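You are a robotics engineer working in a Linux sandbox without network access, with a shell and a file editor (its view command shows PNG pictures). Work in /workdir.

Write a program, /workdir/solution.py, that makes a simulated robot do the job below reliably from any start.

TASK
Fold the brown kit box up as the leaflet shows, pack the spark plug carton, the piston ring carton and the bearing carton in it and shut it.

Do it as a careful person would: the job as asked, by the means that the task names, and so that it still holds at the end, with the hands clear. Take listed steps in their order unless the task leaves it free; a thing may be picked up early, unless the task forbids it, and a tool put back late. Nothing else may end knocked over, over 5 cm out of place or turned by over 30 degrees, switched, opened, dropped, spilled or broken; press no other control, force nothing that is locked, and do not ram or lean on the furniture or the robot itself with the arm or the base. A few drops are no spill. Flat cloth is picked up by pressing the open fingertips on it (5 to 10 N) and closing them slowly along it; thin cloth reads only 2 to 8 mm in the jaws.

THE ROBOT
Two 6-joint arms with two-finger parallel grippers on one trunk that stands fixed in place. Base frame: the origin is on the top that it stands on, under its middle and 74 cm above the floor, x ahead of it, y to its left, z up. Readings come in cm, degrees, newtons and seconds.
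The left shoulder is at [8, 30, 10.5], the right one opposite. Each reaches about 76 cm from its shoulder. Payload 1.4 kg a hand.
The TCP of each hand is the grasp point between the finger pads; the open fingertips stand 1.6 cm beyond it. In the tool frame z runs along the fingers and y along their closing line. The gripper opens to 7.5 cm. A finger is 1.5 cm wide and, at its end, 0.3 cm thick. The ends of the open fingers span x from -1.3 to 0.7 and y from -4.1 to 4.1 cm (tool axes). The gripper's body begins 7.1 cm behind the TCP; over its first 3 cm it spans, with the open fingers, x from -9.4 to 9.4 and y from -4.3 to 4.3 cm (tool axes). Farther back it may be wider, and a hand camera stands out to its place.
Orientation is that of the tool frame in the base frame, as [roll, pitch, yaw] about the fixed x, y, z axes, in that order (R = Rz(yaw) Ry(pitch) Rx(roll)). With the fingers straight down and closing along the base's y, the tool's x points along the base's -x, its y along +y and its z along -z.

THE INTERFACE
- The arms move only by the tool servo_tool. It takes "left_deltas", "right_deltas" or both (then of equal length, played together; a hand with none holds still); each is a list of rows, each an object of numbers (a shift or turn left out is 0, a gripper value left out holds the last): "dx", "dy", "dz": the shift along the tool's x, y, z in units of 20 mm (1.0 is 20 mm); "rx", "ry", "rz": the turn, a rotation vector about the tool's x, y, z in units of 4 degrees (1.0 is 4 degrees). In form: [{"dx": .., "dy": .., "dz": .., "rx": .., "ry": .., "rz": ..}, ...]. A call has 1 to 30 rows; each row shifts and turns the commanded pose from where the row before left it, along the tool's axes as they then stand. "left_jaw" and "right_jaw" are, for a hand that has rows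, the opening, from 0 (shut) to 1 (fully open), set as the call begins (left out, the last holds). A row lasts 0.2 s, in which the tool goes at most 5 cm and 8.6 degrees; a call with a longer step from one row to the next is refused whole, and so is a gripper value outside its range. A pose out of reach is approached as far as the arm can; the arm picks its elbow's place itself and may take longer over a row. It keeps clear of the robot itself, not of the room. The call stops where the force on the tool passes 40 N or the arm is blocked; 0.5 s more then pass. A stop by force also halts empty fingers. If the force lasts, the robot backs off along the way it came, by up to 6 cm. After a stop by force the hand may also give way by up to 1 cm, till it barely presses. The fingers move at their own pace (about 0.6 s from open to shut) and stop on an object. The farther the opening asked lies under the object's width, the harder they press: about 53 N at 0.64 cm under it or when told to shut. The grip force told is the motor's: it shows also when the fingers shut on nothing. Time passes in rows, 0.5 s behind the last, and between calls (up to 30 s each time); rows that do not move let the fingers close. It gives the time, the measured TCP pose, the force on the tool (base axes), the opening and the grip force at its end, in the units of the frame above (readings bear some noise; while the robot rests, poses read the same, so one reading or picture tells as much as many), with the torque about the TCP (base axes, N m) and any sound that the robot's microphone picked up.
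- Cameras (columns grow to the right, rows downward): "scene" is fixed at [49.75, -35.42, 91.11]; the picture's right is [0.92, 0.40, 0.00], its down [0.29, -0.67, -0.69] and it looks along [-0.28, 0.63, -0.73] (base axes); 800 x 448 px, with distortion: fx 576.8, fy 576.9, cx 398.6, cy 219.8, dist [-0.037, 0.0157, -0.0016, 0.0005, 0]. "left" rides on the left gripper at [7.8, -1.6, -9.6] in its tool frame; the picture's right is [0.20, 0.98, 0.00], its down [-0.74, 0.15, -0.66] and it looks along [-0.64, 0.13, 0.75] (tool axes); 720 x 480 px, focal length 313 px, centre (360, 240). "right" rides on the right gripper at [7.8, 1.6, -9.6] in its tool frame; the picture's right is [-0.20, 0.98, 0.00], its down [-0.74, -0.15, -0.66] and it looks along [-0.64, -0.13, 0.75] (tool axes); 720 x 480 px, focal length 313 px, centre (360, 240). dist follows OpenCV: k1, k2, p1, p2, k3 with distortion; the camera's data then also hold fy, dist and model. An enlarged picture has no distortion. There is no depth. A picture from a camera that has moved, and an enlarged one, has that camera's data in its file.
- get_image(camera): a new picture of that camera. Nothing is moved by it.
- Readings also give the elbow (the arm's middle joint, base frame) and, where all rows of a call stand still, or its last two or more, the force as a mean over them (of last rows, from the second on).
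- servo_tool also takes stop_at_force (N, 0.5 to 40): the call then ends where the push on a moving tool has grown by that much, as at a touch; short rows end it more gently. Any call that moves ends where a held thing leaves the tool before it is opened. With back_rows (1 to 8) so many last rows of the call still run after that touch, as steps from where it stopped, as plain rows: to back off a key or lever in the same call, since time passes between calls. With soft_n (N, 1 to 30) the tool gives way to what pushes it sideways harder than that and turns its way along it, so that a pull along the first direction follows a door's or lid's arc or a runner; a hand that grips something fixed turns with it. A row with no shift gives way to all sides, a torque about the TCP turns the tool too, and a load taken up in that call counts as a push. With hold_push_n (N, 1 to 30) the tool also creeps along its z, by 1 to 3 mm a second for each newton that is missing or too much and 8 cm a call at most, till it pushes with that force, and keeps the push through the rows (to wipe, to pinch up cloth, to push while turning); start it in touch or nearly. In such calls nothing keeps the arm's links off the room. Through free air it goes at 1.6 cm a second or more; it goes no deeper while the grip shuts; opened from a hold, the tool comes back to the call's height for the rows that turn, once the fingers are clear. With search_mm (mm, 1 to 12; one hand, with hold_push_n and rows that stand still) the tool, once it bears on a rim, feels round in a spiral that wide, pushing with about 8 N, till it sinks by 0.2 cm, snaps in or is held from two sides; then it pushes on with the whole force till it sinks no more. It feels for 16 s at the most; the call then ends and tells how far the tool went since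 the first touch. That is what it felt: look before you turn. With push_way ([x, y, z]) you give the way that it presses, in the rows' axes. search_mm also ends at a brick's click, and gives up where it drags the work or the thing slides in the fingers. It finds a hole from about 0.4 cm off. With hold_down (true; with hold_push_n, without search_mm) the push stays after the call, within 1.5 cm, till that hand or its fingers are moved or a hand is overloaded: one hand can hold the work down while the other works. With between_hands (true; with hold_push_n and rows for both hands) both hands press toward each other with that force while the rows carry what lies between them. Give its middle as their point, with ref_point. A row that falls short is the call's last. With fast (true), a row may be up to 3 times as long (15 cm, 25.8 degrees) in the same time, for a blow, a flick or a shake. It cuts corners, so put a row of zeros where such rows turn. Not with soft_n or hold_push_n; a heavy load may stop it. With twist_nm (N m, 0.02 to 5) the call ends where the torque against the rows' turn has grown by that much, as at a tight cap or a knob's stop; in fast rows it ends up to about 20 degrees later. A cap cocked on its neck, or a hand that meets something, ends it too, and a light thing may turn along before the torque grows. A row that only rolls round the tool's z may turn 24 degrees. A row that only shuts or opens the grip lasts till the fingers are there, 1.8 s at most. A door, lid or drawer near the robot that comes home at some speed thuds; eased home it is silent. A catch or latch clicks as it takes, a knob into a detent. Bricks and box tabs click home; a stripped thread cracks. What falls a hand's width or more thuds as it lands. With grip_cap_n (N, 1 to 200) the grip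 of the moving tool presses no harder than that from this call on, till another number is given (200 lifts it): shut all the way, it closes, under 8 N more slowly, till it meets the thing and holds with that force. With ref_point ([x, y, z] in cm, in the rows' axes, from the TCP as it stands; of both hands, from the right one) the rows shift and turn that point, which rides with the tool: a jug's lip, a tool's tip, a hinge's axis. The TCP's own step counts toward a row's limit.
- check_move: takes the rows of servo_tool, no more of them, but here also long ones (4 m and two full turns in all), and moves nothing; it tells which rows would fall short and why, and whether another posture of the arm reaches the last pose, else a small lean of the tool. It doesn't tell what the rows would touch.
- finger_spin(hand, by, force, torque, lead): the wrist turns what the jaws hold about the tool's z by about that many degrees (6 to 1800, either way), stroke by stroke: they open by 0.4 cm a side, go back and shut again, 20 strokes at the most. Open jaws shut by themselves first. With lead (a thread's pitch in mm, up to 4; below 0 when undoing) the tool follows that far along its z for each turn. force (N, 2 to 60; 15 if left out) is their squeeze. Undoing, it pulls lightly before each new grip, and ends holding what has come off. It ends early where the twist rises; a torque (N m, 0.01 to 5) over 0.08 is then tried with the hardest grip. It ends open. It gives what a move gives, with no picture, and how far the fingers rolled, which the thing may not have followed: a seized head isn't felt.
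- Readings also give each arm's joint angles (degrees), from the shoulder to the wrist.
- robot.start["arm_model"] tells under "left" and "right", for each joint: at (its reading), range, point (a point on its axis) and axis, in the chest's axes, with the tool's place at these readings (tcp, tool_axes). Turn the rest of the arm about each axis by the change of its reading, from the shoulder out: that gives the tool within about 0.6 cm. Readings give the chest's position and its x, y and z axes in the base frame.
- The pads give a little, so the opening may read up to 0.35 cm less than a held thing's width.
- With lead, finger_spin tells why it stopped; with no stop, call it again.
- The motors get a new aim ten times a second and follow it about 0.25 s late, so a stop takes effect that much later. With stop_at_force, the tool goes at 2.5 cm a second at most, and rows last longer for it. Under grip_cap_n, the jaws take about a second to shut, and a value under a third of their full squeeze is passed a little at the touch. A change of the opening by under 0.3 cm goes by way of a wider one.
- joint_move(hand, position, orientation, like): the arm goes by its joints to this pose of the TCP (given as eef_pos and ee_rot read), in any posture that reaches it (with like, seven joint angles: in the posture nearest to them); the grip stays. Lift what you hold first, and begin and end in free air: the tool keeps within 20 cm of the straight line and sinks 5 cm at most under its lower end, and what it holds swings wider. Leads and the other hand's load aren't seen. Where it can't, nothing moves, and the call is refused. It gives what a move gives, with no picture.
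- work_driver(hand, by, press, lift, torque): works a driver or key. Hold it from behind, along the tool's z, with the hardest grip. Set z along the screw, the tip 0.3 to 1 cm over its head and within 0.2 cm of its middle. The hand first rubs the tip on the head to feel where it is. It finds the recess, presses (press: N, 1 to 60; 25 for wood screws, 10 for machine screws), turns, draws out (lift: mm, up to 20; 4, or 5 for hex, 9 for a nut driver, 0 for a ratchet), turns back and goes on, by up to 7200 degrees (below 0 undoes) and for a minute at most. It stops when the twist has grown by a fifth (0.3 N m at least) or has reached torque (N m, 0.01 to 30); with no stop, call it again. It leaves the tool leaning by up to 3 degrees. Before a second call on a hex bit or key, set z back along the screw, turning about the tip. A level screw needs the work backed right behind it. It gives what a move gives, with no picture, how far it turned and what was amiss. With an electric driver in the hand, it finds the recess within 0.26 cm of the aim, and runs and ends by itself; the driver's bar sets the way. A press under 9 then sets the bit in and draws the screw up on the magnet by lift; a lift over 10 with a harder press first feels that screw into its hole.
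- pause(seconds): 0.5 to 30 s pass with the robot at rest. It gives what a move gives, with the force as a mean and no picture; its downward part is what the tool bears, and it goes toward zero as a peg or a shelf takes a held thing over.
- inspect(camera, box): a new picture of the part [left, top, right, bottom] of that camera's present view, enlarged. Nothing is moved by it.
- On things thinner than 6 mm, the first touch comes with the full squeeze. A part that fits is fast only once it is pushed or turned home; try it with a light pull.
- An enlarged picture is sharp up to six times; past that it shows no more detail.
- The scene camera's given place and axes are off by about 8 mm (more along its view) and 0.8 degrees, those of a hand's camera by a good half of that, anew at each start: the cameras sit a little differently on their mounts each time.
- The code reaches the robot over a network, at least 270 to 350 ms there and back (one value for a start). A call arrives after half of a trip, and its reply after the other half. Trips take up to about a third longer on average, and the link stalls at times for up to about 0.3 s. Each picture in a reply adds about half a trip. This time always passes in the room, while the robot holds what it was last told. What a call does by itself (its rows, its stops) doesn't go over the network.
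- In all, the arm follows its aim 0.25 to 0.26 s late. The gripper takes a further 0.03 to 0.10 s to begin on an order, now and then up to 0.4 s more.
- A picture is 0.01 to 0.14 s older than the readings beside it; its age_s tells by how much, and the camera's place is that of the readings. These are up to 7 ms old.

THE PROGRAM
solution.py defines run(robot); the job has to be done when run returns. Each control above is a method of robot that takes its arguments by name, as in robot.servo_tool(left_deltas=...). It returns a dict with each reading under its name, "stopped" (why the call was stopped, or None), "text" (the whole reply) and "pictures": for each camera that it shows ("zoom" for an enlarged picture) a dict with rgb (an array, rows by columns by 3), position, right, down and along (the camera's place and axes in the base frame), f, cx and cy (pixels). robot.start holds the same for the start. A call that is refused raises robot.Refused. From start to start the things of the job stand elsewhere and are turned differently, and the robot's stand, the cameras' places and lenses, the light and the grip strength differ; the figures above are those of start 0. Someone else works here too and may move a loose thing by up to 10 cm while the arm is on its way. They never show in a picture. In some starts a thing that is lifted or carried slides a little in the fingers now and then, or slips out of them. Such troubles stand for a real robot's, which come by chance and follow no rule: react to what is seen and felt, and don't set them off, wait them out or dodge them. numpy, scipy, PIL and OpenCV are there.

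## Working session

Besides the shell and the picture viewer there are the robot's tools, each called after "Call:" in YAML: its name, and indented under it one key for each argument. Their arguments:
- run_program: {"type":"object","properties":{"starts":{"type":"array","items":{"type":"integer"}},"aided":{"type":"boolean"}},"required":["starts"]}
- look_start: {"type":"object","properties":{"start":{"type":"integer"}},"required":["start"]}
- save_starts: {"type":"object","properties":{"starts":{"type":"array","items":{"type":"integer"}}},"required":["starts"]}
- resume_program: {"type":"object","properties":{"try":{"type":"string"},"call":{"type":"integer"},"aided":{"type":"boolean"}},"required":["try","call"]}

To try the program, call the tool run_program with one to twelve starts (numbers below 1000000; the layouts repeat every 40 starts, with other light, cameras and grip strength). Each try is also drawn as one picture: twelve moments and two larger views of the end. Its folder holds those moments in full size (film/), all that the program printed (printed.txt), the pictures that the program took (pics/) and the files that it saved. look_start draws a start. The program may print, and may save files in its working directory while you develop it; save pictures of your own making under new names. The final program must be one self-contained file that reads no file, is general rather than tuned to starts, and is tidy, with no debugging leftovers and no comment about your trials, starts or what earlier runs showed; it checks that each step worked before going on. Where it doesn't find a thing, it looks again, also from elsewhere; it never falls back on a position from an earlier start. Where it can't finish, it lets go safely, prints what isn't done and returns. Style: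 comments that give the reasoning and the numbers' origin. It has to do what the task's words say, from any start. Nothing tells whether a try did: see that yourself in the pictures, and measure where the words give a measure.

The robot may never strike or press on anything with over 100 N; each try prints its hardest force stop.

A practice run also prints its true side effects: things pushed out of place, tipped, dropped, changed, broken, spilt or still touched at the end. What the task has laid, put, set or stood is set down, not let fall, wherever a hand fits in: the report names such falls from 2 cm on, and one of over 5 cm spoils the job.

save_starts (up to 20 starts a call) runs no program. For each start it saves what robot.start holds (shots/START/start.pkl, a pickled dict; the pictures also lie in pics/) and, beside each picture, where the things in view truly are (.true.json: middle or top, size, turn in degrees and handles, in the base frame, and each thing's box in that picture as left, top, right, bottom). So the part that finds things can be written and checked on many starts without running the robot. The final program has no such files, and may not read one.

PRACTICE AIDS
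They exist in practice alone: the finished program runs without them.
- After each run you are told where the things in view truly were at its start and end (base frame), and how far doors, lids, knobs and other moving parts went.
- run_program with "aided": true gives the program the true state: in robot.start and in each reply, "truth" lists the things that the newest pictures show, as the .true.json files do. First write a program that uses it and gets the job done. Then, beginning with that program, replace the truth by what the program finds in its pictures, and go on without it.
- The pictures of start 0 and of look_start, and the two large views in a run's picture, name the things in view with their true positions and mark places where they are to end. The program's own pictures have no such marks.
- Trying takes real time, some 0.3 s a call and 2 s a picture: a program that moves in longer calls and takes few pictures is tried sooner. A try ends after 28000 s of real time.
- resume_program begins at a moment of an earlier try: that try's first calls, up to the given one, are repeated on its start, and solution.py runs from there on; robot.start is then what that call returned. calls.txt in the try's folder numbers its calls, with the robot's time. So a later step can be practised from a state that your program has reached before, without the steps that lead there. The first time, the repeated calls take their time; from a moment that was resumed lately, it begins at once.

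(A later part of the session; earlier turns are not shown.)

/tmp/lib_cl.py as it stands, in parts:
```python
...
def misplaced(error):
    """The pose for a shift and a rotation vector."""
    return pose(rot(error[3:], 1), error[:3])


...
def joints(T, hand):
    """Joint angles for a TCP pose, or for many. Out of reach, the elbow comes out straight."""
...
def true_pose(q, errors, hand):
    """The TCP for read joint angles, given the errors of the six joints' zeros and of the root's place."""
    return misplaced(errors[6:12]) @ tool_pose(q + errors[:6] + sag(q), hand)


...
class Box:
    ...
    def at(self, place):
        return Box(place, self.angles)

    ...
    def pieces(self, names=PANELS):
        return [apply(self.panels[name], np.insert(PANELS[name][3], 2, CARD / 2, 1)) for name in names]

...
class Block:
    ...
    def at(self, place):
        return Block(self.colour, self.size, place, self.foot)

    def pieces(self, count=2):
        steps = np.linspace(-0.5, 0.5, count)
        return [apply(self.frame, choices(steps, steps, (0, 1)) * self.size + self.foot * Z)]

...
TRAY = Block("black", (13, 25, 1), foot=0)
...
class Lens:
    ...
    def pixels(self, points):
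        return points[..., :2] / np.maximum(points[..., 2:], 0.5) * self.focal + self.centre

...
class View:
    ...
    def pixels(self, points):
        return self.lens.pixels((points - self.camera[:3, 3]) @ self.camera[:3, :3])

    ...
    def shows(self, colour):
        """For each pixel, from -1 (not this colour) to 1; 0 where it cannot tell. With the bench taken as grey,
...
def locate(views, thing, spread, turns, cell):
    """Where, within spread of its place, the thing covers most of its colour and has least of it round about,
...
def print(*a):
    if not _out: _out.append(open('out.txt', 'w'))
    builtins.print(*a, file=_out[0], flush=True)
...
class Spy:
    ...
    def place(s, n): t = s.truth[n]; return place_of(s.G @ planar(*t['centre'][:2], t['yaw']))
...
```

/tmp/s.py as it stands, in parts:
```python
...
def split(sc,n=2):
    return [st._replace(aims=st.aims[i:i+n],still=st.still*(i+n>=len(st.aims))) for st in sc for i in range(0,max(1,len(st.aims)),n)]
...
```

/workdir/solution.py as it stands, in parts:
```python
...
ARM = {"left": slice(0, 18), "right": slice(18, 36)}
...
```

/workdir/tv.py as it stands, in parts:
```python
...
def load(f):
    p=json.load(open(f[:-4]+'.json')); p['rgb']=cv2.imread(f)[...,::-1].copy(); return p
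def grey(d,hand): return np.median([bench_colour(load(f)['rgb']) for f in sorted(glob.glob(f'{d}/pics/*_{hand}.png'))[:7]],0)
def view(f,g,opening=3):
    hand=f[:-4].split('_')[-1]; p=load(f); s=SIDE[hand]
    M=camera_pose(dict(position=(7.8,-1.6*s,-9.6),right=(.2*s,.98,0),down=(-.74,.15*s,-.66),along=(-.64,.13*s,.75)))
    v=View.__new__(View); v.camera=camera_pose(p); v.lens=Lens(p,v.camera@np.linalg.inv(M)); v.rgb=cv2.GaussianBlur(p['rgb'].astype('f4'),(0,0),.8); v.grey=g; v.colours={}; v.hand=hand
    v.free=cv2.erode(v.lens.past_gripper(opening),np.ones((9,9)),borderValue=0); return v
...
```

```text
truly, at the end (base frame, cm): brown kit box middle [33.9, -16.5, 0.2], turned -151.0 degrees; brown kit box back wall middle [37.3, -22.6, 2.8], turned to 87.8 degrees (shut 90.0, open 0.0); brown kit box right side middle [26.0, -21.0, 2.8], turned to 91.3 degrees (shut 90.0, open 0.0); brown kit box lid middle [34.2, -17.2, 5.1], turned to 95.1 degrees (shut 90.0, open 0.0); brown kit box left back ear middle [42.5, -19.2, 2.8], turned to 89.7 degrees (shut 90.0, open 0.0); brown kit box wall top middle [30.6, -10.8, 5.5], turned to 83.4 degrees (shut 90.0, open 0.0); brown kit box left lid wing middle [41.6, -12.7, 3.1], turned to 92.6 degrees (shut 90.0, open 0.0); brown kit box inner wall middle [30.8, -11.1, 2.9], turned to 95.8 degrees (shut 90.0, open 0.0); brown kit box left side middle [41.9, -12.0, 2.8], turned to 89.8 degrees (shut 90.0, open 0.0); brown kit box front wall middle [30.5, -10.5, 2.8], turned to 89.5 degrees (shut 90.0, open 0.0); spares tray middle [22.4, 8.2, 0.5], turned -118.0 degrees
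truly, parts that move: brown kit box inner wall turns from 90 (shut) to 0 (open) degrees: -0 at the start, -0.1 to 110 on the way, 95.8 at the end; brown kit box wall top turns from 90 (shut) to 0 (open) degrees: -0 at the start, -1.9 to 95.2 on the way, 83.4 at the end; brown kit box front wall turns from 90 (shut) to 0 (open) degrees: -0 at the start, -0.2 to 90.6 on the way, 89.5 at the end; brown kit box left front ear turns from 90 (shut) to 0 (open) degrees: -0 at the start, -44.2 to 164.3 on the way, 89.6 at the end; brown kit box right front ear turns from 90 (shut) to 0 (open) degrees: -0 at the start, -40.2 to 156.5 on the way, 89.6 at the end; brown kit box left side turns from 90 (shut) to 0 (open) degrees: -0 at the start, -0 to 152.4 on the way, 89.8 at the end; brown kit box right side turns from 90 (shut) to 0 (open) degrees: -0 at the start, -0 to 151.4 on the way, 91.3 at the end; brown kit box back wall turns from 90 (shut) to 0 (open) degrees: -0 at the start, -1.1 to 90.5 on the way, 87.8 at the end
Backing off: stopped in row 5 (right hand): the force on the tool passed its limit at 40 N (the readings are from after the stop); the commanded pose is now the measured one

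start 630: the program ran to its end; ended at 1840 s after 697 calls; force stops 0; side effects: none; picture: runs/069_start630/film.png
truly, at the start (base frame, cm): brown kit box middle [20.4, -9.4, 0.2], turned 70.0 degrees; spark plug carton middle [31.7, 18.8, 1.5], turned -84.0 degrees; brown kit box inside top [20.3, -9.3, 0.3], turned 70.0 degrees; piston ring carton middle [23.9, 17.9, 1.3], turned -84.0 degrees; bearing carton middle [15.6, 17.0, 1.4], turned -84.0 degrees; brown kit box inner wall middle [35.0, -14.8, 0.2], turned to -0.0 degrees (shut 90.0, open 0.0); brown kit box left front ear middle [25.2, -23.8, 0.2], turned to -0.0 degrees (shut 90.0, open 0.0); brown kit box wall top middle [32.2, -13.8, 0.2], turned to -0.0 degrees (shut 90.0, open 0.0); spares tray middle [23.5, 17.9, 0.5], turned -84.0 degrees; brown kit box front wall middle [29.4, -12.7, 0.2], turned to -0.0 degrees (shut 90.0, open 0.0); brown kit box left side middle [16.3, -20.5, 0.2], turned to -0.0 degrees (shut 90.0, open 0.0); brown kit box right front ear middle [33.5, -1.7, 0.2], turned to -0.0 degrees (shut 90.0, open 0.0); brown kit box right side middle [24.6, 1.7, 0.2], turned to -0.0 degrees (shut 90.0, open 0.0); brown kit box left back ear middle [7.4, -17.2, 0.2], turned to 0.0 degrees (shut 90.0, open 0.0); brown kit box back wall middle [11.5, -6.1, 0.2], turned to -0.0 degrees (shut 90.0, open 0.0); brown kit box right lid wing middle [6.4, 7.2, 0.2], turned to 0.0 degrees (shut 90.0, open 0.0)
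truly, at the end (base frame, cm): brown kit box middle [29.9, -2.4, 0.2], turned -165.0 degrees; spares tray middle [23.3, 18.1, 0.5], turned -84.0 degrees; brown kit box wall top middle [28.3, 4.0, 5.5], turned to 90.7 degrees (shut 90.0, open 0.0); brown kit box front wall middle [28.2, 4.3, 2.8], turned to 89.5 degrees (shut 90.0, open 0.0); brown kit box lid middle [30.1, -3.0, 5.2], turned to 94.5 degrees (shut 90.0, open 0.0); brown kit box right side middle [21.2, -4.7, 2.8], turned to 91.3 degrees (shut 90.0, open 0.0); brown kit box left side middle [38.8, 0.0, 2.8], turned to 89.8 degrees (shut 90.0, open 0.0); brown kit box left lid wing middle [38.4, -0.6, 3.2], turned to 93.0 degrees (shut 90.0, open 0.0)
truly, parts that move: brown kit box inner wall turns from 90 (shut) to 0 (open) degrees: -0 at the start, -0 to 109.8 on the way, 88.6 at the end; brown kit box left front ear turns from 90 (shut) to 0 (open) degrees: -0 at the start, -42.3 to 166.4 on the way, 89.6 at the end; brown kit box wall top turns from 90 (shut) to 0 (open) degrees: -0 at the start, -0 to 110.1 on the way, 90.7 at the end; brown kit box front wall turns from 90 (shut) to 0 (open) degrees: -0 at the start, -0.3 to 90.6 on the way, 89.5 at the end; brown kit box left side turns from 90 (shut) to 0 (open) degrees: -0 at the start, -0 to 152 on the way, 89.8 at the end; brown kit box right front ear turns from 90 (shut) to 0 (open) degrees: -0 at the start, -41.5 to 159.1 on the way, 89.6 at the end; brown kit box right side turns from 90 (shut) to 0 (open) degrees: -0 at the start, -0 to 151.7 on the way, 91.3 at the end; brown kit box left back ear turns from 90 (shut) to 0 (open) degrees: 0 at the start, -42.7 to 163.3 on the way, 90.3 at the end

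start 753: the program ran to its end; ended at 1934 s after 764 calls; force stops 0; side effects: none; picture: runs/069_start753/film.png
truly, at the start (base frame, cm): brown kit box middle [18.5, 10.1, 0.2], turned -77.0 degrees; spark plug carton middle [25.9, -36.0, 1.5], turned -171.0 degrees; brown kit box inside top [18.7, 10.1, 0.3], turned -77.0 degrees; piston ring carton middle [24.6, -28.3, 1.3], turned -171.0 degrees; bearing carton middle [23.2, -20.1, 1.4], turned -171.0 degrees; brown kit box left lid wing middle [34.6, 24.7, 0.2], turned to 0.0 degrees (shut 90.0, open 0.0); brown kit box lid flap middle [45.1, 16.1, 0.2], turned to 0.0 degrees (shut 90.0, open 0.0); brown kit box left back ear middle [25.2, 23.7, 0.2], turned to 0.0 degrees (shut 90.0, open 0.0); blue work shorts middle [56.6, -30.1, 3.4], its own corners (two of the hem, then the upper outer ends) [[61.2, -31.1, 0.1], [60.3, -18.2, 0.1], [49.9, -18.3, 0.5], [47.3, -33.1, 0.2]], the middle of its top edge [54.6, -22.5, 0.1], 18% lying open; brown kit box lid middle [36.7, 14.2, 0.2], turned to -0.0 degrees (shut 90.0, open 0.0); spares tray middle [24.5, -27.9, 0.5], turned -171.0 degrees; brown kit box back wall middle [27.9, 12.2, 0.2], turned to -0.0 degrees (shut 90.0, open 0.0); brown kit box left side middle [15.9, 21.6, 0.2], turned to -0.0 degrees (shut 90.0, open 0.0); red work t-shirt middle [56.8, 49.7, 4.4], its own corners (two of the hem, then the upper outer ends) [[66.2, 50.5, 0.4], [55.8, 47.8, 0.2], [64.9, 62.6, 1.2], [63.7, 43.8, 0.1]], the middle of its top edge [45.8, 52.9, 0.4], 12% lying open; box folding leaflet middle [59.7, 10.0, 13.3], turned -82.0 degrees; brown kit box right side middle [21.1, -1.4, 0.2], turned to -0.0 degrees (shut 90.0, open 0.0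)
truly, at the end (base frame, cm): spares tray middle [24.2, -28.2, 0.5], turned -167.0 degrees; blue work shorts middle [56.6, -30.1, 3.4], its own corners (two of the hem, then the upper outer ends) [[61.2, -31.1, 0.1], [60.3, -18.2, 0.1], [49.9, -18.3, 0.5], [47.3, -33.1, 0.2]], the middle of its top edge [54.6, -22.5, 0.1], 18% lying open; brown kit box wall top middle [27.8, -7.6, 5.4], turned to 91.6 degrees (shut 90.0, open 0.0); red work t-shirt middle [56.8, 49.7, 4.4], its own corners (two of the hem, then the upper outer ends) [[66.2, 50.5, 0.4], [55.8, 47.8, 0.2], [64.9, 62.6, 1.2], [63.7, 43.8, 0.1]], the middle of its top edge [45.8, 52.9, 0.4], 12% lying open; brown kit box front wall middle [27.8, -7.9, 2.8], turned to 89.5 degrees (shut 90.0, open 0.0); brown kit box inner wall middle [27.9, -7.2, 2.8], turned to 87.6 degrees (shut 90.0, open 0.0); brown kit box back wall middle [29.0, 6.0, 2.8], turned to 87.8 degrees (shut 90.0, open 0.0); brown kit box right side middle [37.5, -1.8, 2.8], turned to 89.9 degrees (shut 90.0, open 0.0); brown kit box lid middle [28.4, -0.3, 5.2], turned to 94.4 degrees (shut 90.0, open 0.0); box folding leaflet middle [59.7, 10.0, 13.3], turned -82.0 degrees; brown kit box left lid wing middle [19.8, 0.2, 3.2], turned to 91.8 degrees (shut 90.0, open 0.0); brown kit box left side middle [19.3, -0.3, 2.8], turned to 91.4 degrees (shut 90.0, open 0.0)
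truly, parts that move: brown kit box left lid wing turns from 90 (shut) to 0 (open) degrees: 0 at the start, 0 to 156.1 on the way, 91.8 at the end; brown kit box lid flap turns from 90 (shut) to 0 (open) degrees: 0 at the start, 0 to 119.4 on the way, 85.4 at the end; brown kit box left back ear turns from 90 (shut) to 0 (open) degrees: 0 at the start, -47.4 to 160.6 on the way, 90.2 at the end; brown kit box lid turns from 90 (shut) to 0 (open) degrees: -0 at the start, -1.4 to 94.8 on the way, 94.4 at the end; brown kit box back wall turns from 90 (shut) to 0 (open) degrees: -0 at the start, -1.2 to 90.5 on the way, 87.8 at the end; brown kit box left side turns from 90 (shut) to 0 (open) degrees: -0 at the start, -0 to 153.2 on the way, 91.4 at the end; brown kit box right side turns from 90 (shut) to 0 (open) degrees: -0 at the start, -0 to 153.1 on the way, 89.9 at the end; brown kit box left front ear turns from 90 (shut) to 0 (open) degrees: -0 at the start, -47.1 to 160.8 on the way, 89.6 at the end
Backing off: a pose was out of reach
```

```bash
cd /workdir && ls runs/069_start231/pics/*.png | xargs -n1 basename | tr '\n' ' '; echo; sed -n '/def clear_bench/,/def far_first/p' src/f_job.py; python3 - <<'E'
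import cv2,glob,numpy as np
fs=sorted(glob.glob('runs/069_start231/pics/*t.png'),key=lambda f:int(f.split('/')[-1].split('_')[0]))
fs=[f for f in fs if int(f.split('/')[-1].split('_')[0])>=30]
fs=[fs[i] for i in np.linspace(0,len(fs)-1,min(20,len(fs))).round().astype(int)]
ims=[]
for f in fs:
    im=cv2.imread(f);cv2.putText(im,f.split('/')[-1][:-4],(5,470),0,1.5,(0,255,255),3);ims.append(im)
ims+=[ims[0]*0]*(-len(ims)%4)
cv2.imwrite('v/a.png',cv2.resize(np.vstack([np.hstack(ims[i:i+4]) for i in range(0,len(ims),4)]),None,fx=.42,fy=.42,interpolation=cv2.INTER_AREA))
E
```

```text
000_left.png 000_right.png 000_scene.png 002_left.png 005_right.png 007_left.png 010_right.png 012_left.png 015_right.png 018_left.png 020_right.png 023_left.png 025_right.png 028_left.png 031_right.png 033_left.png 036_right.png 039_left.png 041_left.png 044_left.png 046_left.png 049_left.png 051_left.png 063_left.png 065_left.png 068_left.png 079_left.png 083_left.png 094_left.png 098_left.png 108_left.png 112_left.png 122_left.png 126_left.png 136_left.png 140_left.png 
    def clear_bench(self):
        """The hands can work together only in the middle, so the tray is slid aside for the while,
        crosswise before one arm. That arm gets the box's front, which is the shorter end."""
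        self.box, self.tray, self.cartons = self.eyes.find_all()
        self.tray_hand = "left" if self.tray.place[1] > self.box.place[1] else "right"
        side, yaw = SIDE[self.tray_hand], self.tray.place[2]
        if min(self.tray.pieces()[0][:, 1] * side) < 23:
            self.tray_home = self.tray.place
            self.move_tray(vec(29.5, 31 * side, yaw + wrap(90 - yaw, 180)))
            self.look()
        first_side = self.far_first(SIDES)[0]
        first_tasks = [pinching(first_side), creasing(first_side, 112, 62)]
        self.move_box(self.station(first_tasks, vec(22, 0, self.box.place[2])))
        self.box = self.eyes.find_box([self.box], count=8)

    def lift_edge(self, name):
        """At 19 degrees a panel's edge is 1.5 cm up and a finger passes under it with ease; at 13 it just does."""
        for attempt in attempts(12, f"the {name} does not come off the bench"):
            slope = self.box.angles[name] + (name == "inner wall") * self.box.angles["wall top"]
            if slope > np.clip(21 - 2 * attempt, 13, 19):
                return
            self.work(pinching(name))

    def fold_panel(self, name, top, rest):
        """One hold cannot turn from under a flat panel to far beyond upright, so a first fold ends at 112 degrees."""
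        for attempt in attempts(6, f"the {name} does not stay up"):
            self.lift_edge(name)
            if self.box.angles[name] < 45:
                self.work(creasing(name, 112, 62))
            if self.box.angles[name] >= 45 and top > 112:
                self.work(creasing(name, top, rest))
            if self.box.angles[name] > min(rest - 5, 84) - 2 * attempt:
                return

    def far_first(self, names):
```

View /workdir/v/a.png

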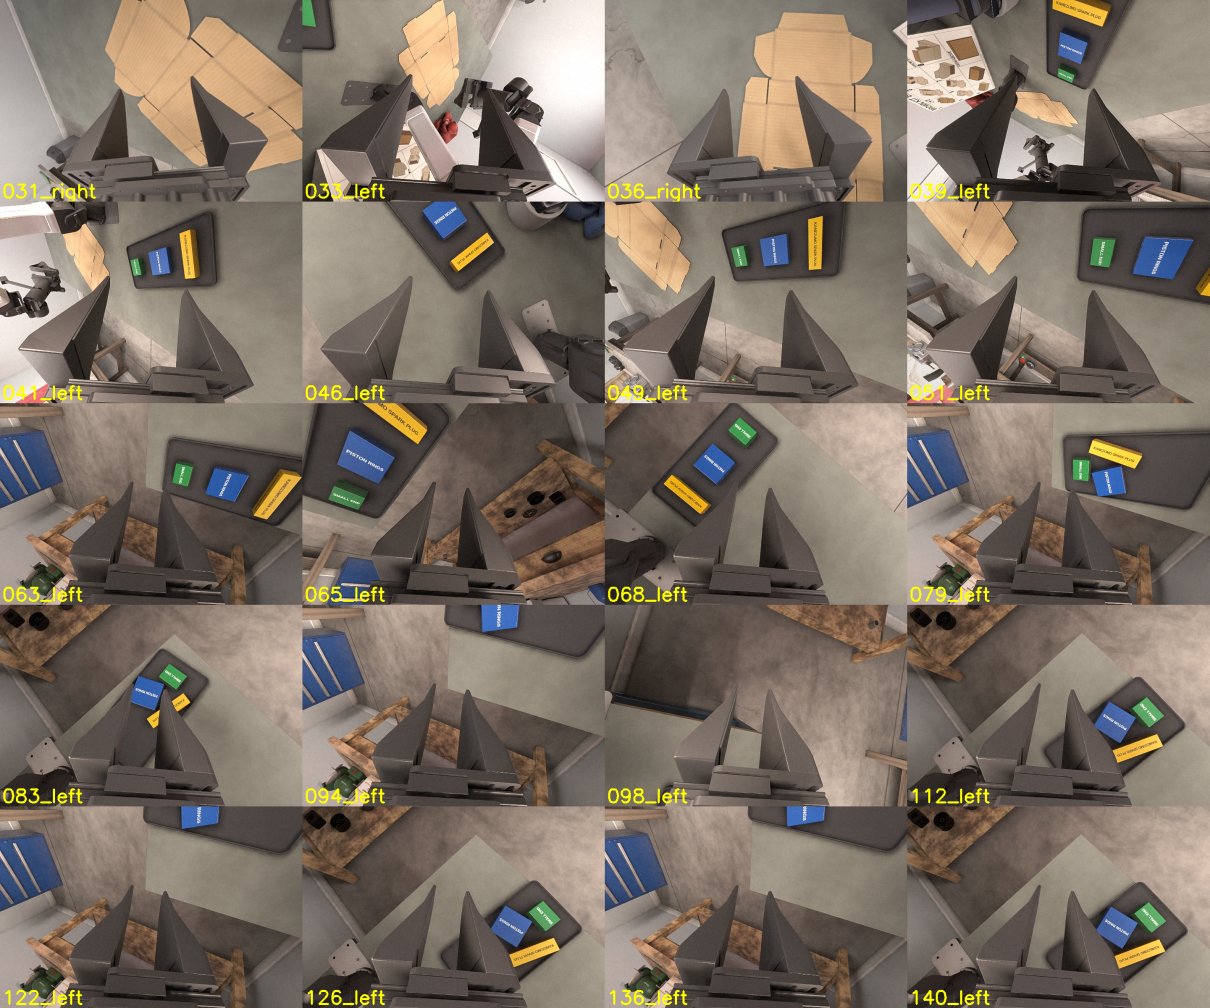

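```bash
cd /workdir && ./mk ''
```

```text
(no output)
```

Call:
run_program:
  starts: [231,236]
  aided: true

```text
start 231: the program ran to its end; ended at 1871 s after 740 calls; force stops 1, the hardest at 40 N; side effects: none; picture: runs/070_start231/film.png
truly, at the start (base frame, cm): brown kit box middle [22.4, -48.8, 0.2], turned 144.0 degrees; spark plug carton middle [16.1, 5.1, 1.5], turned 16.0 degrees; brown kit box inside top [22.3, -48.9, 0.3], turned 144.0 degrees; piston ring carton middle [18.3, -2.4, 1.3], turned 16.0 degrees; bearing carton middle [20.6, -10.5, 1.4], turned 16.0 degrees; brown kit box inner wall middle [31.5, -36.2, 0.2], turned to 0.0 degrees (shut 90.0, open 0.0); brown kit box wall top middle [29.8, -38.6, 0.2], turned to -0.0 degrees (shut 90.0, open 0.0); brown kit box front wall middle [28.1, -41.0, 0.2], turned to -0.0 degrees (shut 90.0, open 0.0); brown kit box left front ear middle [37.6, -48.0, 0.2], turned to -0.0 degrees (shut 90.0, open 0.0); brown kit box right front ear middle [18.5, -34.2, 0.2], turned to -0.0 degrees (shut 90.0, open 0.0); brown kit box left side middle [32.0, -55.7, 0.2], turned to -0.0 degrees (shut 90.0, open 0.0); brown kit box right side middle [12.9, -41.9, 0.2], turned to -0.0 degrees (shut 90.0, open 0.0); spares tray middle [18.4, -2.8, 0.5], turned 16.0 degrees; brown kit box back wall middle [16.8, -56.6, 0.2], turned to -0.0 degrees (shut 90.0, open 0.0); brown kit box left back ear middle [26.4, -63.4, 0.2], turned to 0.0 degrees (shut 90.0, open 0.0); brown kit box right back ear middle [7.3, -49.6, 0.2], turned to 0.0 degrees (shut 90.0, open 0.0)
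truly, at the end (base frame, cm): brown kit box middle [35.8, -22.1, 0.2], turned -142.0 degrees; brown kit box inside top [35.9, -22.2, 0.3], turned -142.0 degrees; brown kit box right lid wing middle [29.3, -27.8, 3.1], turned to 91.5 degrees (shut 90.0, open 0.0); brown kit box right side middle [28.7, -27.7, 2.8], turned to 91.3 degrees (shut 90.0, open 0.0); brown kit box lid middle [36.2, -22.6, 5.1], turned to 95.1 degrees (shut 90.0, open 0.0); brown kit box back wall middle [40.1, -27.6, 2.8], turned to 87.8 degrees (shut 90.0, open 0.0); brown kit box wall top middle [31.7, -16.9, 5.4], turned to 91.1 degrees (shut 90.0, open 0.0); brown kit box inner wall middle [31.9, -17.2, 2.8], turned to 88.1 degrees (shut 90.0, open 0.0); brown kit box front wall middle [31.5, -16.6, 2.8], turned to 89.5 degrees (shut 90.0, open 0.0); brown kit box left lid wing middle [42.9, -17.2, 3.1], turned to 92.8 degrees (shut 90.0, open 0.0); brown kit box left side middle [43.0, -16.4, 2.8], turned to 89.8 degrees (shut 90.0, open 0.0); spares tray middle [18.9, -2.6, 0.5], turned 16.0 degrees
truly, parts that move: brown kit box inner wall turns from 90 (shut) to 0 (open) degrees: 0 at the start, -0.2 to 110.1 on the way, 88.1 at the end; brown kit box wall top turns from 90 (shut) to 0 (open) degrees: -0 at the start, -1.6 to 109.5 on the way, 91.1 at the end; brown kit box front wall turns from 90 (shut) to 0 (open) degrees: -0 at the start, -0.2 to 90.6 on the way, 89.5 at the end; brown kit box left front ear turns from 90 (shut) to 0 (open) degrees: -0 at the start, -44.4 to 163.1 on the way, 89.6 at the end; brown kit box right front ear turns from 90 (shut) to 0 (open) degrees: -0 at the start, -51.8 to 157.9 on the way, 89.6 at the end; brown kit box left side turns from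 90 (shut) to 0 (open) degrees: -0 at the start, -0 to 152.5 on the way, 89.8 at the end; brown kit box right side turns from 90 (shut) to 0 (open) degrees: -0 at the start, -0.1 to 154.5 on the way, 91.3 at the end; brown kit box back wall turns from 90 (shut) to 0 (open) degrees: -0 at the start, -1.1 to 90.6 on the way, 87.8 at the end

start 236: the program ran to its end; ended at 1837 s after 728 calls; force stops 0; side effects: none; picture: runs/070_start236/film.png
truly, at the start (base frame, cm): brown kit box middle [22.0, -19.8, 0.2], turned 95.0 degrees; spark plug carton middle [26.0, 17.0, 1.5], turned 6.0 degrees; brown kit box inside top [21.8, -19.9, 0.3], turned 95.0 degrees; piston ring carton middle [26.9, 9.2, 1.3], turned 6.0 degrees; bearing carton middle [27.8, 0.9, 1.4], turned 6.0 degrees; brown kit box left front ear middle [32.5, -30.8, 0.2], turned to -0.0 degrees (shut 90.0, open 0.0); brown kit box inner wall middle [37.5, -18.5, 0.2], turned to -0.0 degrees (shut 90.0, open 0.0); brown kit box wall top middle [34.5, -18.8, 0.2], turned to -0.0 degrees (shut 90.0, open 0.0); brown kit box front wall middle [31.6, -19.0, 0.2], turned to -0.0 degrees (shut 90.0, open 0.0); brown kit box left side middle [23.0, -31.6, 0.2], turned to -0.0 degrees (shut 90.0, open 0.0); spares tray middle [26.9, 8.8, 0.5], turned 6.0 degrees; brown kit box right front ear middle [30.5, -7.3, 0.2], turned to -0.0 degrees (shut 90.0, open 0.0); brown kit box left back ear middle [13.6, -32.4, 0.2], turned to 0.0 degrees (shut 90.0, open 0.0); brown kit box right side middle [21.0, -8.1, 0.2], turned to -0.0 degrees (shut 90.0, open 0.0); brown kit box back wall middle [12.5, -20.7, 0.2], turned to -0.0 degrees (shut 90.0, open 0.0); brown kit box right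 back ear middle [11.5, -8.9, 0.2], turned to 0.0 degrees (shut 90.0, open 0.0)
truly, at the end (base frame, cm): brown kit box middle [34.0, -16.9, 0.2], turned -160.0 degrees; brown kit box back wall middle [36.4, -23.5, 2.8], turned to 87.8 degrees (shut 90.0, open 0.0); brown kit box lid middle [34.2, -17.6, 5.1], turned to 94.9 degrees (shut 90.0, open 0.0); brown kit box right lid wing middle [26.0, -20.3, 3.2], turned to 91.6 degrees (shut 90.0, open 0.0); brown kit box right side middle [25.4, -20.0, 2.8], turned to 91.3 degrees (shut 90.0, open 0.0); brown kit box wall top middle [31.8, -10.7, 5.5], turned to 86.6 degrees (shut 90.0, open 0.0); brown kit box left side middle [42.6, -13.8, 2.8], turned to 91.4 degrees (shut 90.0, open 0.0); brown kit box inner wall middle [31.9, -11.0, 2.9], turned to 92.6 degrees (shut 90.0, open 0.0); brown kit box front wall middle [31.7, -10.4, 2.8], turned to 89.5 degrees (shut 90.0, open 0.0); spares tray middle [26.4, 8.2, 0.5], turned 8.0 degrees
truly, parts that move: brown kit box left front ear turns from 90 (shut) to 0 (open) degrees: -0 at the start, -43.2 to 159 on the way, 89.6 at the end; brown kit box inner wall turns from 90 (shut) to 0 (open) degrees: -0 at the start, -0.1 to 110.1 on the way, 92.6 at the end; brown kit box wall top turns from 90 (shut) to 0 (open) degrees: -0 at the start, -1.6 to 96.7 on the way, 86.6 at the end; brown kit box front wall turns from 90 (shut) to 0 (open) degrees: -0 at the start, -0.2 to 90.7 on the way, 89.5 at the end; brown kit box left side turns from 90 (shut) to 0 (open) degrees: -0 at the start, -0 to 152.2 on the way, 91.4 at the end; brown kit box right front ear turns from 90 (shut) to 0 (open) degrees: -0 at the start, -49.2 to 160.1 on the way, 89.6 at the end;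 brown kit box left back ear turns from 90 (shut) to 0 (open) degrees: 0 at the start, -43.5 to 163.8 on the way, 90.3 at the end; brown kit box right side turns from 90 (shut) to 0 (open) degrees: -0 at the start, -0 to 153.8 on the way, 91.3 at the end
```

```bash
cd /workdir && cp old/final_066.py solution.py; cat tv.py; cat > f231.py <<'E'
import pickle
from tv import *
L=pickle.load(open('runs/070_start231/log.pkl','rb')); st=L['kept'][max(L['kept'])]['state']
d='runs/069_start231'; g=grey(d,'left')
def V(n):
    v=view(glob.glob(f'{d}/pics/{n:03d}_*.png')[0],g); e=st[ARM['left']]
    import json
    return v
E
cat runs/069_start231/pics/063_left.json | head -c 600; sed -n '40,70p' runs/069_start231/calls.txt | tr '\n' ';'
```

```text
# offline tray maps for final (log-less) runs:  tv.py RUNDIR pic...
import sys,json,glob
exec(''.join(open(f).read() for f in sorted(glob.glob('/workdir/src/[a-d]_*.py'))))
def load(f):
    p=json.load(open(f[:-4]+'.json')); p['rgb']=cv2.imread(f)[...,::-1].copy(); return p
def grey(d,hand): return np.median([bench_colour(load(f)['rgb']) for f in sorted(glob.glob(f'{d}/pics/*_{hand}.png'))[:7]],0)
def view(f,g,opening=3):
    hand=f[:-4].split('_')[-1]; p=load(f); s=SIDE[hand]
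    M=camera_pose(dict(position=(7.8,-1.6*s,-9.6),right=(.2*s,.98,0),down=(-.74,.15*s,-.66),along=(-.64,.13*s,.75)))
    v=View.__new__(View); v.camera=camera_pose(p); v.lens=Lens(p,v.camera@np.linalg.inv(M)); v.rgb=cv2.GaussianBlur(p['rgb'].astype('f4'),(0,0),.8); v.grey=g; v.colours={}; v.hand=hand
    v.free=cv2.erode(v.lens.past_gripper(opening),np.ones((9,9)),borderValue=0); return v
if __name__=='__main__':
    d=sys.argv[1]; rows=[]
    for n in sys.argv[2:]:
        f=glob.glob(f'{d}/pics/{n}_*.png')[0]; h=f[:-4].split('_')[-1]; g=grey(d,h); v=view(f,g)
        b=(v.rgb+3)/v.grey; r,gr,bl=np.moveaxis(b/b.sum(2,keepdims=True),2,0)
        found,_=next(locate([v],TRAY.at((29,31,90)),14,np.arange(-90,91,10),.4)); found,score=next(locate([v],found,1.5,np.arange(-12,13,1.5),.15)); print(n,g,found.place,score)
        rows.append(np.hstack([v.rgb[...,::-1]]+[np.dstack([127+127*np.clip(m,-1,1)]*3) for m in (v.shows('black'),v.shows('brown'),(gr-1/3)*40)]))
    cv2.imwrite('/workdir/v/a.png',cv2.resize(np.vstack(rows),None,fx=.45,fy=.45,interpolation=cv2.INTER_AREA))
{"position": [32.08, 18.98, 28.32], "right": [-0.9189, -0.0561, -0.3906], "down": [-0.2744, 0.8024, 0.5301], "along": [0.2837, 0.5942, -0.7527], "f": 312.8, "cx": 360.0, "cy": 240.0, "age_s": 0.046}40 101.7 s get_image;41 105.9 s servo_tool;42 107.3 s servo_tool;43 109.5 s servo_tool;44 111.3 s servo_tool;45 116.3 s servo_tool;46 117.6 s servo_tool;47 118.8 s servo_tool;48 123.2 s servo_tool;49 123.5 s get_image;50 127.3 s servo_tool;51 127.6 s get_image;52 134.5 s servo_tool;53 134.8 s get_image;54 138.9 s servo_tool;55 140.3 s servo_tool;56 142.5 s servo_tool;57 144.3 s servo_tool;58 150.5 s servo_tool;59 151.7 s servo_tool;60 152.9 s servo_tool;61 157.1 s servo_tool;62 157.4 s get_image;63 164.8 s servo_tool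;64 166.3 s servo_tool;65 166.7 s get_image;66 172.6 s servo_tool;67 174.0 s servo_tool;68 176.1 s servo_tool;69 177.9 s servo_tool;70 181.1 s servo_tool;
```

```bash
cd /workdir && cat > f231.py <<'E'
import pickle
from tv import *
def corrected(d,n,st,opening=3):
    f=glob.glob(f'{d}/pics/{n:03d}_*.png')[0]; h=f[:-4].split('_')[-1]; v=view(f,grey(d,h),opening); e=st[ARM[h]]
    v.reading=joints(v.camera@np.linalg.inv(v.lens.mount),h); v.camera=true_pose(v.reading,e,h)@v.lens.mount@misplaced(e[12:]); return v
def state(r):
    L=pickle.load(open(f'runs/{r}/log.pkl','rb')); return L['kept'][max(L['kept'])]['state']
if __name__=='__main__':
    st=state('070_start231'); d='runs/069_start231'; rows=[]
    for ns,g in (((63,65,68),(29.5,31,90)),((79,83),(29.5,31,90))):
        vs=[corrected(d,n,st) for n in ns]
        for k in range(1,len(vs)+1):
            for use in (vs[:k],vs[k-1:k]):
                f,_=next(locate(use,TRAY.at(g),14,np.arange(-90,91,10),.4)); f,sc=next(locate(use,f,1.5,np.arange(-12,13,1.5),.15)); print(ns[:k],len(use),f.place.round(1),round(sc/len(use)**.5,2))
            v=vs[k-1]; im=v.rgb[...,::-1].astype('u1').copy(); cv2.polylines(im,[cv2.convexHull(v.pixels(f.pieces()[0]).astype('i4'))],True,(0,0,255),2)
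            rows.append(np.vstack([im,np.dstack([127+127*v.shows('black')]*3)]))
    cv2.imwrite('v/a.png',cv2.resize(np.hstack(rows),None,fx=.36,fy=.36,interpolation=cv2.INTER_AREA))
E
python3 f231.py
```

```text
(63,) 1 [18.3 43.4 47. ] 0.69
(63,) 1 [18.3 43.4 47. ] 0.69
(63, 65) 2 [28.8 30.4 88.5] 0.24
(63, 65) 1 [14.6 27.3 40. ] 0.01
(63, 65, 68) 3 [28.2 36.6  1.5] 0.57
(63, 65, 68) 1 [25.7 40.4 68. ] 0.75
(79,) 1 [30.6 28.6 98.5] 0.53
(79,) 1 [30.6 28.6 98.5] 0.53
(79, 83) 2 [21.6 44.1 88.5] 0.92
(79, 83) 1 [29.2 43.9 88.5] 0.87[ WARN:0@2.329] global loadsave.cpp:1063 imwrite_ Unsupported depth image for selected encoder is fallbacked to CV_8U.
```

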